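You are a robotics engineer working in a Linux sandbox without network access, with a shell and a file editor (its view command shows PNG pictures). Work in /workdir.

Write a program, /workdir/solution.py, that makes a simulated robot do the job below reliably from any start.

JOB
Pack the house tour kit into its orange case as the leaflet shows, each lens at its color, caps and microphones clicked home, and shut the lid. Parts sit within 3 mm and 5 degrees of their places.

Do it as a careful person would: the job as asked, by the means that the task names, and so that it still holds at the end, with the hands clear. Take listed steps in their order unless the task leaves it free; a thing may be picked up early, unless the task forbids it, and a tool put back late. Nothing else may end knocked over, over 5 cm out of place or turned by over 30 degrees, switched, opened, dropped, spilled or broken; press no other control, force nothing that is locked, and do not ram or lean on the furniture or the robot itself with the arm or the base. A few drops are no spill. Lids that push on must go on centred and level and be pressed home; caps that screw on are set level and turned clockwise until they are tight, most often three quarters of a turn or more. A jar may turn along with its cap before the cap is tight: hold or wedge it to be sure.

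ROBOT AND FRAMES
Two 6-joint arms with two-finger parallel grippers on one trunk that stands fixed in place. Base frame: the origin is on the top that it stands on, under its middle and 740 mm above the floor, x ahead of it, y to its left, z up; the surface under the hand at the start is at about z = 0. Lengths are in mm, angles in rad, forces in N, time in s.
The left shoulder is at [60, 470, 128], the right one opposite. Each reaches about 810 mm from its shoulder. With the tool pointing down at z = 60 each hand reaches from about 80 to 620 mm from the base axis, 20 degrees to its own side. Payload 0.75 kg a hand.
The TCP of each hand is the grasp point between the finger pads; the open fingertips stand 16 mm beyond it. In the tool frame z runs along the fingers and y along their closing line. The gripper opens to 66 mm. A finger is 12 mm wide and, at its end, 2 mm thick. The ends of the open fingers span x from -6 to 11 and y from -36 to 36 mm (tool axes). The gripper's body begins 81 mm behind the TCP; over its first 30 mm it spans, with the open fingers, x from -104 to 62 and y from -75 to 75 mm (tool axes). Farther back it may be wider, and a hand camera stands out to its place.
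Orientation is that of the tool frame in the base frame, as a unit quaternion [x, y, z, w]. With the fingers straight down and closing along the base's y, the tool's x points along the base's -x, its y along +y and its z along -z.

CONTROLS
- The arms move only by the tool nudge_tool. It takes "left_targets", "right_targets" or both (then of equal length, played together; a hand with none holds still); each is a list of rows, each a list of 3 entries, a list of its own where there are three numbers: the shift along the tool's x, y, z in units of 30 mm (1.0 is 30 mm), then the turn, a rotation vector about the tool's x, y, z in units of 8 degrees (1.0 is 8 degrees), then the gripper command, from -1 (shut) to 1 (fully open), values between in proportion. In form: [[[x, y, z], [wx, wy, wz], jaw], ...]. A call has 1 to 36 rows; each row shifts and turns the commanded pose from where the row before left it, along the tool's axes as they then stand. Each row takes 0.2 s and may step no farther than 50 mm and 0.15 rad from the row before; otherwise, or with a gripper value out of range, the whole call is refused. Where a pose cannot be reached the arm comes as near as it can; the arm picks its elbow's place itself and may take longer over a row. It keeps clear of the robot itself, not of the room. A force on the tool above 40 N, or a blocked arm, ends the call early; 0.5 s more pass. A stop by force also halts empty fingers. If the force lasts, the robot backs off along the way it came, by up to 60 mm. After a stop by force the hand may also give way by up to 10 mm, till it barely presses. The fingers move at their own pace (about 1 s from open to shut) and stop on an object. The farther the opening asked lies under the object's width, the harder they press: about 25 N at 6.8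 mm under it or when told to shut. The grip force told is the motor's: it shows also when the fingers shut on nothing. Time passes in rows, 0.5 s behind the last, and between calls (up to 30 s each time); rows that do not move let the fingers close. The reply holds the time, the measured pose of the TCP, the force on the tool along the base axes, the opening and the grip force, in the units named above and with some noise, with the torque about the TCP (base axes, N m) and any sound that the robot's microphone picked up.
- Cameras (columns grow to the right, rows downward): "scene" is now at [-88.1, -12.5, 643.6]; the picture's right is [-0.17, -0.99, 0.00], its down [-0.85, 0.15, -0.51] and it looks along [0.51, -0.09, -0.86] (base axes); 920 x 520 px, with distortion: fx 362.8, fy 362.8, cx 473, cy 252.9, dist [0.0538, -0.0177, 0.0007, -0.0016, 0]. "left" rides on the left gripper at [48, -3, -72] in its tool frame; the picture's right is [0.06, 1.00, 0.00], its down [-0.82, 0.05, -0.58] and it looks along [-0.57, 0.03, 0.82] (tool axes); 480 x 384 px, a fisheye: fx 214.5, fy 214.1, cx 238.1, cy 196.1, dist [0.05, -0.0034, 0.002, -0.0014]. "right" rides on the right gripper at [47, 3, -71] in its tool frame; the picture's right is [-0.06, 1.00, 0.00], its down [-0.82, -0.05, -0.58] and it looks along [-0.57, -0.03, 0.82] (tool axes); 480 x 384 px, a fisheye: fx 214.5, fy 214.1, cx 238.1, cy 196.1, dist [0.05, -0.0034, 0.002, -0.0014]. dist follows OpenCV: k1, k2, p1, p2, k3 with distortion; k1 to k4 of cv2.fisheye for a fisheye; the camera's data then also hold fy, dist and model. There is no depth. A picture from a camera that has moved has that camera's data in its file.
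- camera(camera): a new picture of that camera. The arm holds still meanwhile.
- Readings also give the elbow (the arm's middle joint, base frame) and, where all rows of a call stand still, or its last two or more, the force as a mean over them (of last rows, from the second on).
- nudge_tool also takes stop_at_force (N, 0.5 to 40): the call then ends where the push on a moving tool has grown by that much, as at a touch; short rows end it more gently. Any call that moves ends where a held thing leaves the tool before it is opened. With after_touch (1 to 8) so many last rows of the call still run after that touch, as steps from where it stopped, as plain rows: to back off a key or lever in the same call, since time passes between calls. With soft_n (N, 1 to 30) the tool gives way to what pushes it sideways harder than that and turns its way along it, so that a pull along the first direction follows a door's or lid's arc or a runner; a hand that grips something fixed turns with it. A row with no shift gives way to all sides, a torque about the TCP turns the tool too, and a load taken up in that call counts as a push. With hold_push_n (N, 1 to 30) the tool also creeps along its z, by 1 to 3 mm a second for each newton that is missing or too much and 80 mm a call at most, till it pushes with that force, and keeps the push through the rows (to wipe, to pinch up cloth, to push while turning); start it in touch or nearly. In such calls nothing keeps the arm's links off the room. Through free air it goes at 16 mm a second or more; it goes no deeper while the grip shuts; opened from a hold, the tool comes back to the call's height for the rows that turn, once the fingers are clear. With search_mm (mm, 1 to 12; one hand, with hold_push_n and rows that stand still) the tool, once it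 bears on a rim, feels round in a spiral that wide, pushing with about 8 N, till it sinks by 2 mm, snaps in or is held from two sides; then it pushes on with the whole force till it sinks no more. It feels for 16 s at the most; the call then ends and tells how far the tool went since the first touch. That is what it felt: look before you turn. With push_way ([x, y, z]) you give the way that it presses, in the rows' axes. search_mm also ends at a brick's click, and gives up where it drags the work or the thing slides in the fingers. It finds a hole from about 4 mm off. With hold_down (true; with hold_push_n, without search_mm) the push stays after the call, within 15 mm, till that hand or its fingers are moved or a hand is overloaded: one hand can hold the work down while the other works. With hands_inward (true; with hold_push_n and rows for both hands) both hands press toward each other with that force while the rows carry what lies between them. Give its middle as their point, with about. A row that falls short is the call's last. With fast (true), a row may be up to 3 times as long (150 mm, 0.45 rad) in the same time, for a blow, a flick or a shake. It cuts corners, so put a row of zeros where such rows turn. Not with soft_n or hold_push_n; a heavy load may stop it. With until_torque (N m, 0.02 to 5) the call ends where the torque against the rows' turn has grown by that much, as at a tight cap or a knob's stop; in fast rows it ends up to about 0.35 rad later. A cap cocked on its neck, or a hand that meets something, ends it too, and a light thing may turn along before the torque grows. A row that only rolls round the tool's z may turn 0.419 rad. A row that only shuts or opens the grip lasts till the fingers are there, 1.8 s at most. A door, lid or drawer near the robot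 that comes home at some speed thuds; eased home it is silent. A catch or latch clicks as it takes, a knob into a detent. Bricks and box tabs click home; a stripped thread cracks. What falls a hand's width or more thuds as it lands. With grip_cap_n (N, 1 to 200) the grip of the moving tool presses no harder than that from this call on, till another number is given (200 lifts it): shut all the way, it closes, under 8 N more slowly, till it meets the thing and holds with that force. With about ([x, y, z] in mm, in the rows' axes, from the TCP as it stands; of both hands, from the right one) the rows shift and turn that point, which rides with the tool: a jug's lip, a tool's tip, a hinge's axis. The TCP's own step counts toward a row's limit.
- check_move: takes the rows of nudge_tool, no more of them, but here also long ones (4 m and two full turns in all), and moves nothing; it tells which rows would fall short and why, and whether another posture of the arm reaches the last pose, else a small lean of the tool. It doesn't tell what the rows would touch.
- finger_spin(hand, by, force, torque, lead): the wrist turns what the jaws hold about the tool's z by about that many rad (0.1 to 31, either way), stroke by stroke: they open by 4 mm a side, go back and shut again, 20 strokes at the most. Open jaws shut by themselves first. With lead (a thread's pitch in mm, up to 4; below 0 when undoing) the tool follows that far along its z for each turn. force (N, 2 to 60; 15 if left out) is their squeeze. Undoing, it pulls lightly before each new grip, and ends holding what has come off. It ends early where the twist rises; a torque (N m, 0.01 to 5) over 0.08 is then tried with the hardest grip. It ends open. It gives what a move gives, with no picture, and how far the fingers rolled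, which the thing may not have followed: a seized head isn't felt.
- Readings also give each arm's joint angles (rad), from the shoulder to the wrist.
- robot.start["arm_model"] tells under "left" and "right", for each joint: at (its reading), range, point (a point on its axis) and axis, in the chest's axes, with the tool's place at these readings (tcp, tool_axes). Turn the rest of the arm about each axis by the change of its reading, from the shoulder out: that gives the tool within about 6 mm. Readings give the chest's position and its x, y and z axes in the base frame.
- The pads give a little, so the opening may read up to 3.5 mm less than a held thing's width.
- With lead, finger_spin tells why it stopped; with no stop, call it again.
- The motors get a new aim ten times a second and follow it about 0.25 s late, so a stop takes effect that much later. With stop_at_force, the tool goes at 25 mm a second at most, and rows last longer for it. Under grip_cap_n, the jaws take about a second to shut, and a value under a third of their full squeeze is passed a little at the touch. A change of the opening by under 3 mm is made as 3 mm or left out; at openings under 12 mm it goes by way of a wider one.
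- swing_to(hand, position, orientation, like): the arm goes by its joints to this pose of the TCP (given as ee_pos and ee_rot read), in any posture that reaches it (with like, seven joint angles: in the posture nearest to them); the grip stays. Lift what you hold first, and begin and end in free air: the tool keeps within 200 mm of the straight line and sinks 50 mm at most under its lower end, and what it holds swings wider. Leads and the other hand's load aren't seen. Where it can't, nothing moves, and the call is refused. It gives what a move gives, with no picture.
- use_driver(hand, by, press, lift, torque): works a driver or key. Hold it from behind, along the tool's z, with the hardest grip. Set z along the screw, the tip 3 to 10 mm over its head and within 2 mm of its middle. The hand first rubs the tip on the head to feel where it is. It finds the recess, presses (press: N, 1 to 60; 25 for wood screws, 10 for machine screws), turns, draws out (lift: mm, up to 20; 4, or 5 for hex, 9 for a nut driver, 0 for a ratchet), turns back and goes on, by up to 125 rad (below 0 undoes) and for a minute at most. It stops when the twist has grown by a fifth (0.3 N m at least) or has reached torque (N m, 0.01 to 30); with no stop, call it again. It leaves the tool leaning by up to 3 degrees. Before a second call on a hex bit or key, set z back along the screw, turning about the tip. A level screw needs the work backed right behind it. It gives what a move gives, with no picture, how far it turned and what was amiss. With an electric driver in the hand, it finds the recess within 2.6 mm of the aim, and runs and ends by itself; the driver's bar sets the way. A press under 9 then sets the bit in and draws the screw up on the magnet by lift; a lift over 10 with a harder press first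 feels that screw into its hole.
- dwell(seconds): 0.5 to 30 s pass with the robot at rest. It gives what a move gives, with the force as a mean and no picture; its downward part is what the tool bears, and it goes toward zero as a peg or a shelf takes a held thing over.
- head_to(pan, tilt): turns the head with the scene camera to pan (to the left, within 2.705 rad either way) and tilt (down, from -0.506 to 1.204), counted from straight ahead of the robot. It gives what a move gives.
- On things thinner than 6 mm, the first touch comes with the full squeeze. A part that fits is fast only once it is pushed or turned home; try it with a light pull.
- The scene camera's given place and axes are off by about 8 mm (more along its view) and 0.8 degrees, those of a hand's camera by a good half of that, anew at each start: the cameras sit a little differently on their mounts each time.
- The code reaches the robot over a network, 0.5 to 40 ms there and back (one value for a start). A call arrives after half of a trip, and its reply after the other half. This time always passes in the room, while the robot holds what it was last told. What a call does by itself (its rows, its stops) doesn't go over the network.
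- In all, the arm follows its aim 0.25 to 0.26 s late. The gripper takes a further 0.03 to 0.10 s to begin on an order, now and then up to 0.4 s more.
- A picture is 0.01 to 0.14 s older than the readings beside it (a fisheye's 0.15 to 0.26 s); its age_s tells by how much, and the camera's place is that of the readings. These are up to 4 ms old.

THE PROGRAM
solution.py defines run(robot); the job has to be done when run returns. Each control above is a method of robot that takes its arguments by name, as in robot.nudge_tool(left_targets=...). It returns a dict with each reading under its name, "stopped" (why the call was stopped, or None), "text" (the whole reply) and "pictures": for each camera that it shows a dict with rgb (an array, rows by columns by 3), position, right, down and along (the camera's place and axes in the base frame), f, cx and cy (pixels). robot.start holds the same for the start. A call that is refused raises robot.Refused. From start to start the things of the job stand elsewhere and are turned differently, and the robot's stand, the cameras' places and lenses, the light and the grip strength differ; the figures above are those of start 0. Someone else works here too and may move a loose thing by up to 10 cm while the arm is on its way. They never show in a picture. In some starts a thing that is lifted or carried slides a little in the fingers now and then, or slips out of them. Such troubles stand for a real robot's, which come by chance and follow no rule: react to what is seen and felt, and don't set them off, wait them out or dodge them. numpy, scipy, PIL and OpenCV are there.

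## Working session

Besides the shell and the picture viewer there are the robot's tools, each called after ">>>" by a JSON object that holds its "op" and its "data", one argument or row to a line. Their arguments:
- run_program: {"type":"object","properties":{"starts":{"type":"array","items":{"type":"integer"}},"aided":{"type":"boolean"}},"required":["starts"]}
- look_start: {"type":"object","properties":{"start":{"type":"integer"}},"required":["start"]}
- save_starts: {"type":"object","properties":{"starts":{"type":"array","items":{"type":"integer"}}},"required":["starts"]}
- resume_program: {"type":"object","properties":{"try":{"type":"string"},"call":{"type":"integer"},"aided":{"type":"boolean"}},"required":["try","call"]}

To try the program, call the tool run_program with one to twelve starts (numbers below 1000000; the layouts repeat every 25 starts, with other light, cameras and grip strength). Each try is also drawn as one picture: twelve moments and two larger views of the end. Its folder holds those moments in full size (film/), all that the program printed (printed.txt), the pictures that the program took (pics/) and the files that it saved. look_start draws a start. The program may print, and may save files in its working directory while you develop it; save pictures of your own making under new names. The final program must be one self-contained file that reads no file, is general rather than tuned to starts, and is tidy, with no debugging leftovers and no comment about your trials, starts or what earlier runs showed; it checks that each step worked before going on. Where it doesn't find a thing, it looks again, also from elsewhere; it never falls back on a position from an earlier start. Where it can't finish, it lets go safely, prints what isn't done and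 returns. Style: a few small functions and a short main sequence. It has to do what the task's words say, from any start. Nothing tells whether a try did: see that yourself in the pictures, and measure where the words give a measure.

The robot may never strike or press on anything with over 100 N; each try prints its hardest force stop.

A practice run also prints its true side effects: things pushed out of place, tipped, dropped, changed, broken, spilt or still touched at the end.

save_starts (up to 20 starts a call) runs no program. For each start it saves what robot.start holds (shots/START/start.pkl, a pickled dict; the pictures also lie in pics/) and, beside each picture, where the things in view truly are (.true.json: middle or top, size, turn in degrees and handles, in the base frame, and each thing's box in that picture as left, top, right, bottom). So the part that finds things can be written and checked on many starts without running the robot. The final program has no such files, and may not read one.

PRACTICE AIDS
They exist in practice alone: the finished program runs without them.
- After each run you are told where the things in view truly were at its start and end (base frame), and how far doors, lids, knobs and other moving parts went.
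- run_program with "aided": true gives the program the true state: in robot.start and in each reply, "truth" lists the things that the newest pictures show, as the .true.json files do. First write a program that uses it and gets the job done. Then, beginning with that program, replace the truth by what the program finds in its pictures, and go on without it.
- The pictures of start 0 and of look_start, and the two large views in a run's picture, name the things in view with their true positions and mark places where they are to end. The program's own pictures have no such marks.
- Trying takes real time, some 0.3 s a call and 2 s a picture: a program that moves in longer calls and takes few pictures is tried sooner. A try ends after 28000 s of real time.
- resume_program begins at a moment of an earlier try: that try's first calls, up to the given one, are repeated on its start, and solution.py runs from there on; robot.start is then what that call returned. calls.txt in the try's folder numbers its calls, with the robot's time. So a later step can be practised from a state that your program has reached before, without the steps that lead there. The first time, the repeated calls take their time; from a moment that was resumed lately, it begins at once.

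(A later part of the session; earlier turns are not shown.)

```bash
cd /workdir && cat src/10_geometry* src/20_shapes* src/30_kit*
```

```text
"""Pack the house tour kit into its case as the leaflet shows, and shut the lid.

Lengths are in mm, angles in rad; a pose is a 4 x 4 matrix, in the base frame unless its name or
its comment says otherwise. The main sequence is at the end of the file.
"""
import collections
import itertools

import cv2
import numpy as np
from scipy.spatial.transform import Rotation

X, Y, Z = 0, 1, 2
DEG = np.pi / 180


class Setback(Exception):
    """A step did not work out; it may be tried again."""


class Missing(Exception):
    """A part cannot be found anywhere."""


# ---------------------------------------------------------------- poses and fitting

def turn(axis, angle):
    """The pose (or stack of poses) that turns by angle about a coordinate axis."""
    pose = np.broadcast_to(np.eye(4), np.shape(angle) + (4, 4)).copy()
    i, j = (axis + 1) % 3, (axis + 2) % 3
    pose[..., i, i] = pose[..., j, j] = np.cos(angle)
    pose[..., j, i] = np.sin(angle)
    pose[..., i, j] = -pose[..., j, i]
    return pose


def shift(x=0.0, y=0.0, z=0.0):
    """The pose (or stack of poses) that shifts by x, y, z."""
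    pose = np.broadcast_to(np.eye(4), np.broadcast(x, y, z).shape + (4, 4)).copy()
    pose[..., X, 3], pose[..., Y, 3], pose[..., Z, 3] = x, y, z
    return pose


def twist(six):
    """The pose (or stack of poses) of a shift and a rotation vector."""
    six = np.asarray(six, float)
    pose = shift(six[..., 0], six[..., 1], six[..., 2])
    pose[..., :3, :3] = Rotation.from_rotvec(six[..., 3:]).as_matrix()
    return pose


def untwist(pose):
    return np.concatenate([pose[..., :3, 3], Rotation.from_matrix(pose[..., :3, :3]).as_rotvec()], -1)


def inverse(pose):
    return np.linalg.inv(pose)


def rotate(pose, vectors):
    return vectors @ np.swapaxes(pose[..., :3, :3], -1, -2)


def apply(pose, points):
    return rotate(pose, points) + pose[..., None, :3, 3]


def origin(pose):
    return pose[..., :3, 3]


def length(vectors):
    return np.linalg.norm(vectors, axis=-1)


def unit(vectors):
    return vectors / (length(vectors)[..., None] + 1e-9)


def dot(a, b):
    return (a * b).sum(-1)


def grid(*axes):
    """All combinations of the values of the axes, one in each row."""
    return np.stack(np.meshgrid(*axes, indexing="ij"), -1).reshape(-1, len(axes)).astype(float)


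def solve(misfit, spread, guess=None, outlier=2.0, rounds=4):
    """Robust least squares for values that are expected within spread of zero."""
    spread = np.asarray(spread, float)
    scaled = np.zeros(len(spread)) if guess is None else guess / np.maximum(spread, 1e-9)
    steps = np.eye(len(spread))
    for _ in range(rounds):
        now = misfit(scaled * spread)
        slope = np.stack([(misfit((scaled + 1e-3 * step) * spread) - now) / 1e-3 for step in steps], 1)
        weighted = slope.T / (1 + (now / outlier) ** 2)
        scaled = scaled - np.linalg.solve(weighted @ slope + steps, weighted @ now + scaled)
    return scaled * spread
# ---------------------------------------------------------------- shapes

def rectangle(width, depth, x=0.0, y=0.0):
    return np.array([(-1, -1), (1, -1), (1, 1), (-1, 1)]) * (width / 2, depth / 2) + (x, y)


def circle(diameter, x=0.0, y=0.0):
    angles = np.arange(0, 360, 9 if diameter > 15 else 30) * DEG
    return np.c_[np.cos(angles), np.sin(angles)] * diameter / 2 + (x, y)


def at_height(outline, z):
    return np.c_[outline, np.full(len(outline), z)]


def edge_samples(start, end, one_side, other_side, fillet=0.0, spacing=2.5):
    """Points along an edge; each with the edge's direction, its faces' normals and its fillet."""
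    count = max(1, int(length(end - start) / spacing))
    points = start + np.outer((np.arange(count) + 0.7) / (count + 0.4), end - start)
    rest = np.r_[unit(end - start), one_side, other_side, fillet]
    return np.c_[points, np.tile(rest, (count, 1))]


class Prism:
    """A convex outline, drawn out from z = low to z = high of a frame, with rounded edges."""

    def __init__(self, outline, low, high, colour, fillet=0.0, frame=np.eye(4)):
        self.colour = colour
        along = unit(np.roll(outline, -1, 0) - outline)
        out = np.c_[along[:, Y], -along[:, X]]
        before = np.roll(out, 1, 0)
        core = outline - fillet * (out + before) / (1 + dot(out, before))[:, None]
        self.corners = apply(frame, np.vstack([at_height(outline, low), at_height(outline, high)]))
        self.normals = rotate(frame, np.vstack([at_height(out, 0), (0, 0, -1), (0, 0, 1)]))
        self.reach = (self.corners @ self.normals.T).max(0)
        foot, top = (apply(frame, at_height(core, z)) for z in (low + fillet, high - fillet))
        sides, down, up = self.normals[:-2], self.normals[-2], self.normals[-1]
        edges = []
        for i in range(len(outline)):
            edges.append(edge_samples(top[i - 1], top[i], sides[i - 1], up, fillet))
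            if high > low:
                edges.append(edge_samples(foot[i - 1], foot[i], sides[i - 1], down, fillet))
                edges.append(edge_samples(foot[i], top[i], sides[i - 1], sides[i], fillet))
        self.edges = np.vstack(edges)
        self.flat, self.round = high == low, len(outline) > 8
        near, far = np.r_[outline.min(0), low], np.r_[outline.max(0), high]
        self.middle, self.half = frame @ shift(*(near + far) / 2), (far - near) / 2
        self.radius = self.half[X] if self.round else 0.0

    def entry(self, points, eye, margin):
        """Where the sight from the eye (0) to each point (1) enters the prism, grown by margin; else inf."""
        rate = self.normals @ (points - eye).T + 1e-9
        crossing = (self.reach + margin - self.normals @ eye)[:, None] / rate
        enter = np.where(rate < 0, crossing, 0).max(0)
        return np.where(enter < np.where(rate > 0, crossing, np.inf).min(0), enter, np.inf)


def balls_in(low, high, radius):
    """Balls (x, y, z, radius) that fill a box."""
    axes = [np.linspace(a + radius, b - radius, 1 + int(np.ceil((b - a - 2 * radius) / (1.4 * radius))))
            for a, b in zip(low, high)]
    return grid(*axes, [radius])


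def mark(outline, z, colour, frame=np.eye(4)):
    """A flat patch on a face that looks along the frame's z."""
    patch = Prism(outline, z, z, colour, frame=frame)
    patch.edges[:, 6:9] = patch.edges[:, 9:12]
    return patch


class Shape:
    """Prisms and the flat marks on them."""

    def __init__(self, *prisms):
        self.prisms = prisms
        self.solids = [prism for prism in prisms if not prism.flat]
        self.edges = np.vstack([prism.edges for prism in prisms])
        corners = np.vstack([prism.corners for prism in prisms])
        self.corners, self.low, self.high = corners, corners.min(0), corners.max(0)

    def hides(self, points, eye, margin):
        return np.any([np.zeros(len(points))] + [solid.entry(points, eye, margin) < 1 for solid in self.solids], 0)

    def first_met(self, points, eye):
        """Which prism the sight from the eye through each of the points meets first; -1 for none."""
        entries = np.array([prism.entry(points, eye, 0.02 * i * prism.flat) for i, prism in enumerate(self.prisms)])
        return np.where(np.isfinite(entries).any(0), entries.argmin(0), -1)

    def outline(self, eye):
        """Points on the edges that show from the eye, and the edges' directions, shortened where they are soft."""
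        core, along, one, other, fillet = np.split(self.edges, [3, 6, 9, 12], 1)
        sight = unit(eye - core)
        facing = np.c_[dot(one, sight), dot(other, sight)]
        contour = (facing.min(1) < 0) & (facing.max(1) > 0)
        crease = (facing.min(1) > 0.15) & (abs(dot(one, other) - 0.25) < 0.5)
        marked = (facing.min(1) > 0.25) & (dot(one, other) > 0.999)
        grazing = unit(np.cross(along, sight))
        grazing *= np.sign(dot(grazing, one + other))[:, None]
        points = core + fillet * np.where(contour[:, None], grazing, unit(one + other))
        shown = np.flatnonzero(contour | crease | marked)
        shown = shown[~self.hides(points[shown], eye, -0.6)]
        return points[shown], (along / (1 + 2 * fillet * crease[:, None]))[shown]


def corner_shift(shape, pose, other):
    """How far a shape's corners lie apart, at the most, between two poses."""
    return length(apply(pose, shape.corners) - apply(other, shape.corners)).max()


class Body:
    """A shape at a pose."""

    def __init__(self, name, shape, pose=None):
        self.name, self.shape, self.pose = name, shape, pose

    def hides(self, points, eye, margin=1.5):
        local = apply(inverse(self.pose), np.vstack([points, eye]))
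        return self.shape.hides(local[:-1], local[-1], margin)
# ---------------------------------------------------------------- the kit, as the leaflet shows it
# The case's frame: origin under its middle, x to the right, y toward the hinge.

PINCH = np.array([3.5, 0.0, 15.0])      # middle of the fingertips' line of contact, tool frame
FOAM = 36.0
HINGE = shift(0, 93, FOAM)
LID_OPEN = 105 * DEG
FACING_FRONT = turn(X, 90 * DEG)        # its z looks along -y
LENS_HOLES = (-105, -50, 5)

POCKETS = [
    *(circle(35, x, -48) for x in LENS_HOLES),
    rectangle(73, 39, 85, -48), rectangle(67, 23, 22, 8), rectangle(35, 14, -105, 4), rectangle(35, 14, -55, 4),
    np.array([(-116.5, 37.5), (-33, 37.5), (-33, 41.2), (-3.3, 41.2),
              (-3.3, 62.8), (-33, 62.8), (-33, 66.5), (-116.5, 66.5)]),
    np.array([(65.5, 38.5), (98.3, 38.5), (98.3, 29.2), (122.2, 29.2),
              (122.2, 38.5), (124.5, 38.5), (124.5, 65.5), (65.5, 65.5)])]
LABELS = [*(rectangle(40, 9, x, -75) for x in LENS_HOLES), rectangle(40, 9, 85, -76),
          rectangle(40, 9, 22, -12), rectangle(50, 9, -80, -12), rectangle(50, 9, 95, 74.5),
          rectangle(50, 9, -75, 75)]
FOAM_TOP = Shape(*(mark(outline, FOAM, None) for outline in
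                   [rectangle(280, 180), rectangle(270, 170), *POCKETS, *LABELS]))
CASE = Shape(Prism(rectangle(280, 180), 0, FOAM, "orange"), mark(rectangle(272, 172), FOAM, "grey"))
LID = Shape(Prism(rectangle(280, 180, 0, -93), 24, 28, "orange"),
            *(Prism(rectangle(4, 180, x, -93), 0, 24, "orange") for x in (-138, 138)),
            *(Prism(rectangle(272, 4, 0, y), 0, 24, "orange") for y in (-5, -181)),
            Prism(rectangle(60, 17, 0, -191.5), 18, 22, "dark"))
LEANING = turn(X, 63 * DEG)
LEAFLET = Shape(Prism(rectangle(420, 297, 0, 148.5), -5, 0, "white", frame=LEANING))
LEAFLET_FOOT = Shape(Prism(rectangle(420, 100, 0, 50), -1, 0, "white", frame=LEANING),
                     *(mark(rectangle(78, 48, x, 52), 0, "orange", LEANING) for x in (-153, -27, 122)))
WALL = Shape(Prism(rectangle(2000, 100, 0, 50), 0, 900, None))


def lid_pose(case_pose, angle):
    return case_pose @ HINGE @ turn(X, -np.asarray(angle))


OPEN_CASE = Shape(*CASE.prisms, *(Prism(rectangle(*2 * plate.half[:2]), -plate.half[Z], plate.half[Z], plate.colour,
                                        frame=lid_pose(np.eye(4), LID_OPEN) @ plate.middle) for plate in LID.solids))


class Kind:
    """A sort of part. Its frame has its origin under its first prism and, when packed, the case's axes.

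    It looks the same after each of its spins, and can lie on the table in each of its rests,
    of which one is the usual one.
    A grip is a pose of the tool in its frame; the fingertips go bite deep beside it.
    """

    def __init__(self, name, prisms, spins=1, bite=10.0, usual=0):
        self.name, self.shape, block = name, Shape(*prisms), prisms[0]
        self.size, self.middle, self.round = 2 * block.half, origin(block.middle), block.round
        self.usual = usual
        self.centre = (self.shape.low + self.shape.high) / 2
        self.spins = turn(Z, np.arange(spins) * 360 / spins * DEG)
        self.rests = [shift(z=-apply(face, self.shape.corners)[:, Z].min()) @ face for face in
                      [*turn(X, np.array([0, -90, 180, 90]) * DEG), *turn(Y, np.array([90, -90]) * DEG)]]
        self.rests = np.array(self.rests[:3 if self.round else 6]) @ shift(*-self.middle * (1, 1, 0))
        self.rests[:, :2, 3] -= apply(self.rests, self.middle[None])[:, 0, :2]
        grips = []
        for axis, hand in ((X, turn(Z, 90 * DEG)), (Y, np.eye(4)), (Z, turn(X, 90 * DEG))):
            if self.size[axis] < 60 and not (self.round and axis == Y):
                sideways = [other for other in (X, Y, Z) if other != axis and (other == Z or not self.round)]
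                pinches = [np.zeros(3), *(sign * (block.half - bite) * np.eye(3)[other]
                                          for other in sideways for sign in (1, -1))]
                for pinch, flip, pitch in itertools.product(pinches, (0, 180), range(0, 360, 15)):
                    pose = shift(*self.middle + pinch) @ hand @ turn(Y, pitch * DEG) @ turn(Z, flip * DEG)
                    grips.append((pose @ shift(*-PINCH), self.size[axis], length(pinch[:2]),
                                  ((block.half + pinch * np.sign(pose[:3, Z])) / (abs(pose[:3, Z]) + 1e-6)).min()))
        self.grips, self.widths, levers, bites = (np.array(each) for each in zip(*grips))
        self.awkwardness = self.widths / 40 + levers / 10 + np.maximum(9 - bites, 0) / 2

    def stands_round(self, pose):
        return self.round and abs(pose[Z, Z]) > 0.9


def lens(colour, height):
    return Kind(colour + " lens", [
        Prism(circle(34), 0, height, "dark", 1.2), Prism(circle(34.1), height - 20, height - 10, colour),
        mark(circle(28.8), height, colour), mark(circle(21.9), height, "glass"), mark(circle(9.5), height, "navy")], 24)


ALONG_X = turn(Z, 90 * DEG) @ FACING_FRONT
BLUE_LENS, GREEN_LENS, RED_LENS = lens("blue", 34), lens("green", 30), lens("red", 42)
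CAP = Kind("cap", [Prism(circle(38.8), 0, 12, "dark", 1.2)], 24, bite=8.0)
BATTERY = Kind("battery", [Prism(rectangle(34, 13), 0, 40, "yellow", 1.4)], 2)
LIGHT = Kind("light", [Prism(rectangle(66, 22), 0, 42, "dark", 1.0),
                       mark(rectangle(60, 36.5, 0, 21), 11, "white", FACING_FRONT)])
CAMERA = Kind("camera", [Prism(rectangle(58, 26), 0, 42, "teal", 1.0), mark(circle(8, -17, 0), 42, "red"),
                         Prism(circle(22, 15, 26), 13, 22, "dark", frame=FACING_FRONT)])
TRIPOD = Kind("tripod", [Prism(rectangle(81.6, 27.6), 0, 27.8, "dark", 1.5),
                         Prism(circle(11.5, 0, 14), 41, 49, "dark", frame=ALONG_X),
                         Prism(circle(20, 0, 14), 49, 65, "grey", 0.5, frame=ALONG_X)], bite=9.0)
CHARGER = Kind("charger", [Prism(rectangle(72, 38), 0, 26, "white", 0.3),
                           *(mark(rectangle(25, 15, x), 26, "dark") for x in (-18.5, 18.5))], 2, bite=7.0)
MIC = Kind("microphone", [Prism(rectangle(23.8, 13.8), 0, 27.8, "dark", 1.4),
                          mark(circle(4, 0, 22.5), 7, "cyan", FACING_FRONT)], bite=8.0, usual=1)

# A part's foot goes in at the height rim of the case's frame, and sinks by depth.
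Place = collections.namedtuple("Place", "kind x y rim depth clicks")
PLACES = [
    Place(TRIPOD, -74.75, 52, FOAM, 16, False), Place(CAMERA, 95, 52, FOAM, 26, False),
    Place(LIGHT, 22, 8, FOAM, 26, False), *(Place(BATTERY, x, 4, FOAM, 25, False) for x in (-105, -55)),
    *(Place(kind, x, -48, FOAM, kind.size[Z] - 16, False)
      for kind, x in zip((BLUE_LENS, GREEN_LENS, RED_LENS), LENS_HOLES)),
    *(Place(CAP, x, -48, 52, 8, True) for x in LENS_HOLES),
    Place(CHARGER, 85, -48, FOAM, 16, False), *(Place(MIC, x, -48, 46, 14, True) for x in (66.5, 103.5))]
KINDS = list(dict.fromkeys(place.kind for place in PLACES))


def seat_of(place, lift=0.0):
    """The pose of a packed part in the case's frame, lifted from there."""
    return shift(place.x, place.y, place.rim - place.depth + lift)


class Part(Body):
    """A loose part that has been seen, and how well its colours matched."""

    def __init__(self, kind, quality, pose):
        super().__init__(kind.name, kind.shape, pose)
        self.kind, self.quality = kind, quality
        self.checked = False            # whether it was seen from close by, and which way it faces

    @property
    def centre(self):
        return apply(self.pose, self.kind.centre[None])[0]

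    def overlaps(self, other, eye):
        """Whether the two take up the same spot of the table, or of a picture taken from the eye."""
        outlines = [cv2.convexHull(np.float32(apply(part.pose, part.shape.corners)[:, :2])) for part in (self, other)]
        return (cv2.intersectConvexConvex(*outlines)[0] > 0.2 * min(map(cv2.contourArea, outlines))
                or other.hides(self.centre[None], eye)[0] or self.hides(other.centre[None], eye)[0])
```

```bash
cd /workdir && cat src/40_pictures* src/45_finding*
```

```text
# ---------------------------------------------------------------- pictures

class Picture:
    """A camera's picture with the camera's pose; blind marks the pixels that tell nothing."""

    def __init__(self, shot, pose=None):
        self.rgb = np.asarray(shot["rgb"], np.float32)
        self.focus = np.array([shot["f"], shot["fy"]])
        self.centre = np.array([shot["cx"], shot["cy"]])
        self.dist = np.asarray(shot["dist"], float)
        self.fisheye = shot["model"] == "fisheye"
        self.pose = pose
        if pose is None:
            self.pose = shift(*shot["position"])
            axes = np.c_[shot["right"], shot["down"], shot["along"]]
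            self.pose[:3, :3] = Rotation.from_matrix(axes).as_matrix()
        self.smooth = cv2.GaussianBlur(self.rgb, (0, 0), 0.7)
        self.blind = np.zeros(self.rgb.shape[:2], np.uint8)
        self.blind[:3] = self.blind[-3:] = self.blind[:, :3] = self.blind[:, -3:] = 1
        if self.fisheye:
            rows, columns = np.indices(self.blind.shape)
            self.blind[np.hypot(columns - columns.mean(), rows - rows.mean()) > 235] = 1

    @property
    def eye(self):
        return origin(self.pose)

    def project(self, points):
        x, y, z = np.moveaxis((points - self.eye) @ self.pose[:3, :3], -1, 0)
        k = self.dist
        if self.fisheye:
            radius = np.hypot(x, y) + 1e-9
            angle = np.arctan2(radius, z)
            scale = angle * np.polyval([k[3], k[2], k[1], k[0], 1], np.minimum(angle, 1.5) ** 2) / radius
            return np.stack([x * scale, y * scale], -1) * self.focus + self.centre
        x, y = x / np.maximum(z, 1), y / np.maximum(z, 1)
        square = np.minimum(x * x + y * y, 4)
        scale = np.polyval([k[4], k[1], k[0], 1], square) + 2 * (k[2] * y + k[3] * x)
        return np.stack([x * scale + k[3] * square, y * scale + k[2] * square], -1) * self.focus + self.centre

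    def far_points(self, pixels):
        """Points on the pixels' lines of sight: where these meet the table, or 2 m off."""
        undistort = cv2.fisheye.undistortPoints if self.fisheye else cv2.undistortPoints
        scaled = (np.reshape(pixels, (-1, 1, 2)) - self.centre) / self.focus
        sight = unit(rotate(self.pose, at_height(undistort(scaled, np.eye(3), self.dist)[:, 0], 1)))
        return self.eye + sight * self.eye[Z] / np.maximum(-sight[:, Z:], self.eye[Z] / 2000)

    def covered(self, bodies, margin):
        """The pixels that are blind or that show one of the bodies, grown by margin."""
        height, width = self.blind.shape
        points = self.far_points(grid(np.arange(1, height, 3), np.arange(1, width, 3))[:, ::-1])
        hidden = np.any([np.zeros(len(points))] + [body.hides(points, self.eye, margin) for body in bodies], 0)
        hidden = hidden.reshape((height + 1) // 3, -1).astype(np.uint8)
        return cv2.resize(hidden, (width, height), interpolation=cv2.INTER_NEAREST) | self.blind

    def lookup(self, image, pixels):
        column, row = np.moveaxis(np.rint(pixels).astype(int), -1, 0)
        return image[row.clip(0, image.shape[0] - 1), column.clip(0, image.shape[1] - 1)]

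    def sees(self, points):
        return self.lookup(self.blind, self.project(points)) == 0

    def across(self, points, along):
        """The pixels of edge points and the picture's direction across the edge at each."""
        pixels = self.project(points)
        return pixels, unit(self.project(points + 0.2 * along) - pixels)[..., ::-1] * (1, -1)

    def contrast(self, points, along, masked=True):
        """How plainly the picture shows edges at the points: a mean along the last axis."""
        soft = cv2.GaussianBlur(np.log(self.rgb + 10), (0, 0), 1.5)
        counted = 1 - self.blind[..., None] * masked
        soft_x, soft_y = cv2.Sobel(soft, -1, 1, 0) * counted, cv2.Sobel(soft, -1, 0, 1) * counted
        pixels, normal = self.across(points, along)
        slope = self.lookup(soft_x, pixels) * normal[..., :1] + self.lookup(soft_y, pixels) * normal[..., 1:]
        return np.sqrt(np.minimum(length(slope), 1.0)).mean(-1)

    def nearest_edges(self, points, along, reach):
        """The picture's edges within reach (pixels) of edge points: pixels, normals, strengths."""
        pixels, normal = self.across(points, along)
        offsets = np.arange(-reach - 1, reach + 1.01, 0.5)
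        profile = 0
        for aside in (-1, 0, 1):
            line = (pixels + aside * normal[:, ::-1] * (1, -1))[:, None] + offsets[:, None] * normal[:, None]
            profile += cv2.remap(self.smooth, line.astype(np.float32), None, cv2.INTER_CUBIC) / 3
        slope = length(profile[:, 2:] - profile[:, :-2])
        before, here, after = slope[:, :-2], slope[:, 1:-1], slope[:, 2:]
        offsets = offsets[2:-2]
        merit = ((here >= before) & (here >= after)) * np.sqrt(here) * np.exp(-0.5 * (offsets / reach) ** 2)
        best = np.arange(len(pixels)), merit.argmax(1)
        between = (before - after)[best] / np.minimum((before - 2 * here + after)[best], -1e-6) / 4
        found = pixels + (offsets[best[1]] + between.clip(-0.25, 0.25))[:, None] * normal
        return found, normal, here[best] * (merit[best] > 0)


def visible_outline(picture, shape, pose, blockers):
    """The edge points of a shape at a pose, and their directions, that the picture can show."""
    points, along = shape.outline(origin(inverse(pose) @ picture.pose))
    points, along = apply(pose, points), rotate(pose, along)
    shown = picture.sees(points)
    for blocker in blockers:
        shown[shown] = ~blocker.hides(points[shown], picture.eye)
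    return points[shown], along[shown]


def search_edges(picture, shape, pose, pivot, twists, blockers=()):
    """Among the twists of the pose about pivot, the pose whose edges show best."""
    points, along = visible_outline(picture, shape, pose, blockers)
    if len(points) < 12:
        return pose
    every = slice(None, None, 1 + len(points) // 160)
    moves = pivot @ twist(twists) @ inverse(pivot)
    return moves[picture.contrast(apply(moves, points[every]), rotate(moves, along[every])).argmax()] @ pose


def fit_edges(picture, shape, expected, pivot, spread, blockers=(), guess=None, reaches=(6, 4, 3, 2, 2)):
    """Fit a shape's pose to the picture's edges; spread tells how far it may twist about pivot.

    Gives the pose and the share of its visible edges that the picture bears out.
    """
    back = inverse(pivot)
    pose = expected if guess is None else guess
    six = untwist(back @ pose @ inverse(expected) @ pivot)
    for reach in reaches:
        points, along = visible_outline(picture, shape, pose, blockers)
        if len(points) < 12:
            return expected, 0.0
        found, normal, strength = picture.nearest_edges(points, along, reach)
        local = apply(back @ expected @ inverse(pose), points)
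        weight = length(along) * np.minimum(strength / 8, 1) * min(1, (60 / len(points)) ** 0.5)

        def gaps(six):
            return dot(picture.project(apply(pivot @ twist(six), local)) - found, normal)

        six = solve(lambda six: gaps(six) * weight * 6 / reach, spread, six, 1.5 * weight + 1e-6, 3)
        pose = pivot @ twist(six) @ back @ expected
    return pose, np.average((abs(gaps(six)) < 0.8) & (strength > 3), weights=length(along))
# ---------------------------------------------------------------- finding things by colour and shape

# Greenness, warmth and lightness of each colour: logarithms of ratios, the last two against the table.
TINTS = {"dark": (0, -0.03, -0.7), "grey": (0, 0, -0.1), "white": (0.01, 0.09, 0.4), "yellow": (0.46, 1.37, 0),
         "teal": (0.32, -0.62, -0.25), "blue": (0.05, -1.3, -0.1), "green": (0.78, -0.07, -0.15),
         "red": (-0.55, 1.6, -0.4), "cyan": (0.2, -0.8, 0.6), "orange": (-0.08, 1.3, 0),
         "glass": (-0.03, -0.75, -1.2), "navy": (-0.06, -0.7, -0.4)}
TO_TINTS = np.float32([(-0.5, 1, -0.5), (1, 0, -1), (1 / 3, 1 / 3, 1 / 3)]).T       # from log red, green, blue
Match = collections.namedtuple("Match", "quality pose")


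def weighed(tints):
    """Tints scaled so that equal differences tell about equally much."""
    scaled = np.asarray(tints, np.float32) * np.float32((1, 0.5, 0.13))
    return scaled / np.sqrt(np.maximum(length(scaled[..., :2]) / 0.22, 1))[..., None]


def correlate(image, template):
    return cv2.matchTemplate(image.astype(np.float32), template.astype(np.float32), cv2.TM_CCORR)


class Colours:
    """How each pixel of a picture differs from the green table round it; known bodies are left out."""

    def __init__(self, picture, known=(), margin=3):
        self.picture = picture
        tints = np.log(picture.smooth + 8) @ TO_TINTS
        soft = cv2.GaussianBlur(tints, (0, 0), 1.5)
        table = (abs(soft[..., 0] - 0.2) < 0.1) & (abs(soft[..., 1]) < 0.35) & (picture.blind == 0)
        share = (table + np.float32(1e-4))[..., None]
        usual = (tints * share ** 2).sum((0, 1)) / (share ** 2).sum()
        local = cv2.blur(np.where(table[..., None], tints, usual) * share, (61, 61)) / cv2.blur(share, (61, 61))[..., None]
        self.table = (usual[0], 0, 0)
        self.excess = weighed(tints - usual * (0, 1, 0) - local * (0, 0, 1))
        self.excess -= weighed(local * (1, 1, 0) - usual * (0, 1, 0))
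        self.open = (picture.covered(known, margin) == 0).astype(np.float32)
        self.table_pixels = np.uint8(table)

    def within_table(self):
        """Leave out all that lies beyond the table's edges."""
        outlines = cv2.findContours(cv2.erode(self.table_pixels, np.ones((7, 7))), cv2.RETR_EXTERNAL, cv2.CHAIN_APPROX_SIMPLE)[0]
        large = [outline for outline in outlines if cv2.contourArea(outline) > 2000]
        inside = np.zeros_like(self.open)
        self.open *= cv2.fillConvexPoly(inside, cv2.convexHull(np.vstack(large)), 1) if large else inside
        return self

    def sample(self, points):
        """The excess over the table at a grid of points, and whether the picture is open there."""
        pixels = self.picture.project(points).astype(np.float32)
        return cv2.remap(self.excess, pixels, None, cv2.INTER_LINEAR), cv2.remap(self.open, pixels, None, cv2.INTER_LINEAR)

    def bare(self, points):
        """How much a grid of points looks like the bare table, and how much like something else."""
        excess, open_ = self.sample(points)
        other = (length(excess) / 0.09 - 0.6).clip(0, 1)
        return (1 - other) * open_, other * open_

    def screen(self, shape, poses, cell, border):
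        """A grid of points, cell apart and square to the sight, over the shape at all of the poses."""
        corners = apply(poses, shape.corners).reshape(-1, 3) - self.picture.eye
        sight = corners.mean(0)
        aside = unit(np.cross(sight, (1e-6, 0, 1)))
        axes = np.array([unit(np.cross(sight, aside)), aside]) * cell
        spread = abs(corners / (corners @ unit(sight)).clip(1)[:, None] @ axes.T).max(0) * length(sight) / cell ** 2
        half = (spread + 1).astype(int).clip(0, 120) + border
        return self.picture.eye + sight + (np.moveaxis(np.indices(2 * half + 1), 0, -1) - half) @ axes

    def paint(self, shape, pose, screen):
        """The excess that the shape at a pose would give on a screen, and where it covers that."""
        eye = self.picture.eye
        local = apply(inverse(pose), np.vstack([screen.reshape(-1, 3), eye]))
        met = shape.first_met(local[:-1], local[-1]).reshape(screen.shape[:2])
        palette = np.exp(np.array([*(TINTS[prism.colour] for prism in shape.prisms), self.table]) @ inverse(TO_TINTS))
        pixel = length(screen.mean((0, 1)) - eye) / self.picture.focus[0] / length(screen[0, 1] - screen[0, 0])
        blurred = cv2.GaussianBlur(palette[met], (0, 0), np.hypot(1.1 * pixel, 0.4))
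        return weighed(np.log(blurred) @ TO_TINTS) - weighed(self.table), np.uint8(met >= 0)

    def match(self, shape, poses, reach, cell):
        """For each of the poses, the best match of the shape within reach (mm) of it, sideways.

        The quality is 1 where all of the shape shows in its colours with the table all round it.
        """
        rim, extra = 1 + int(np.cbrt((shape.high - shape.low).prod()) / 5 / cell), int(reach / cell)
        screen = self.screen(shape, poses, cell, rim + extra)
        excess, open_ = self.sample(screen)
        excess *= open_[..., None]
        sights = screen - self.picture.eye
        sight, (rows, columns) = sights.mean((0, 1)), np.array(open_.shape) - 2 * extra
        matches = []
        for pose in poses:
            template, covered = self.paint(shape, pose, screen[extra:, extra:][:rows, :columns])
            window = cv2.dilate(covered, cv2.getStructuringElement(cv2.MORPH_ELLIPSE, (2 * rim + 1,) * 2))
            quality = 2 * correlate(excess, template) / (
                correlate(dot(excess, excess), window) + correlate(0.25 + 0.75 * open_, dot(template, template)) + 1e-6)
            row, column = np.unravel_index(quality.argmax(), quality.shape)
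            toward = sights[row + rows // 2, column + columns // 2]
            matches.append(Match(quality.max(), shift(*(toward * sight[Z] / min(toward[Z], -1) - sight)[:2]) @ pose))
        return sorted(matches, key=lambda match: -match.quality)

    def refine(self, shape, pose, reach, cell, turning=7.5):
        """The best match near a pose, within reach (mm) and turning (degrees) of it."""
        for step, near in ((turning / 1.5, reach), (turning / 4, 3 * cell)):
            pivot = shift(*apply(pose, shape.corners).mean(0))
            poses = pivot @ turn(Z, np.array([-1, 0, 1] if turning else [0]) * step * DEG) @ inverse(pivot) @ pose
            quality, pose = self.match(shape, poses, near, cell)[0]
        return Match(quality, pose)

    def blobs(self):
        """Spots on the table where something shows that is not known."""
        xs, ys = np.arange(-160, 760, 4), np.arange(-660, 661, 4)
        points = grid(xs, ys, [12]).reshape(len(xs), len(ys), 3)
        table, other = self.bare(points)
        something = cv2.GaussianBlur(other, (0, 0), 2.0)
        something *= cv2.blur(table, (41, 41)) > cv2.blur(other, (41, 41))
        something *= length(points - self.picture.eye) < 2.2 * self.picture.eye[Z]
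        spots = []
        while something.max() > 0.4 and len(spots) < 50:
            row, column = np.unravel_index(something.argmax(), something.shape)
            spots.append(points[row, column])
            cv2.circle(something, (int(column), int(row)), 9, 0, -1)
        return spots


def best_of(matches):
    return max(matches, key=lambda match: match.quality)


def poses_at(kind, rest, spot):
    """The poses, 15 degrees apart, that a part can have at a spot when it lies in this rest."""
    spins = len(kind.spins) if abs(rest[Z, Z]) > 0.9 else 1
    return shift(*spot[:2]) @ turn(Z, np.arange(0, 360 / spins, 15) * DEG) @ rest


def find_case(picture):
    """The open case's pose according to a picture of the whole table, and how well it is borne out."""
    colours = Colours(picture, FIXED)
    pose = best_of(colours.match(OPEN_CASE, shift(*spot) @ turn(Z, np.arange(0, 360, 15) * DEG), 120, 12)[0]
                   for spot in grid((200, 400), (-220, 0, 220))).pose
    quality, pose = colours.refine(OPEN_CASE, pose, 40, 4, turning=15)
    steps = np.arange(-12, 13, 2)
    pose = search_edges(picture, FOAM_TOP, pose, pose, grid(steps, steps, [0], [0], [0], np.arange(-5, 6) * DEG))
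    lid = Body("lid", LID, lid_pose(pose, LID_OPEN))
    return Match(quality, fit_edges(picture, FOAM_TOP, pose, pose, (10, 10, 0, 0, 0, 0.05), [lid], None, (3, 2, 2))[0])


def find_leaflet(picture, known):
    """The pose of the leaflet, which stands across the table."""
    colours = Colours(picture, known, 8)
    pose = best_of(colours.match(LEAFLET_FOOT, shift(*spot) @ turn(Z, np.arange(-102, -77, 4) * DEG), 64, 6)[0]
                   for spot in grid((350, 450, 550), np.arange(-400, 401, 100))).pose
    pose = colours.refine(LEAFLET_FOOT, pose, 30, 3, turning=3).pose
    return fit_edges(picture, LEAFLET, pose, pose, (10, 10, 0, 0, 0, 0.03), known, reaches=(6, 4, 3, 2))[0]


def find_parts(colours, sought):
    """The parts that lie on the table in a picture; those of the sought kind may lie on any side."""
    candidates = []
    for spot in colours.blobs():
        matches = []
        for kind in KINDS:
            for i in range(len(kind.rests)) if kind is sought else [kind.usual]:
                quality, pose = colours.match(kind.shape, poses_at(kind, kind.rests[i], spot), 30, 2.5)[0]
                matches.append((quality, pose, kind, 1.0 if i == kind.usual else 0.94))
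        for quality, pose, kind, trust in sorted(matches, key=lambda match: -match[0] * match[3])[:3]:
            if quality > 0.5:
                quality, pose = colours.refine(kind.shape, pose, 9, 1.5, 7.5 * (not kind.stands_round(pose)))
                candidates.append(Part(kind, quality * trust, pose))
    found = []
    for part in sorted(candidates, key=lambda part: -part.quality - 0.002 * part.kind.size.max()):
        if part.quality > 0.6 and not any(part.overlaps(other, colours.picture.eye) for other in found):
            found.append(part)
    return found


def find_facing(colours, part):
    """The best match among a part's pose and that turned by one, two or three right angles."""
    middle = shift(*apply(part.pose, part.kind.middle[None])[0])
    poses = middle @ turn(Z, np.arange(4) * 90 * DEG) @ inverse(middle) @ part.pose
    if part.kind.stands_round(part.pose):
        return colours.refine(part.shape, part.pose, 8, 0.8, 0)
    return best_of(colours.refine(part.shape, pose, 20, 0.8) for pose in poses)
```

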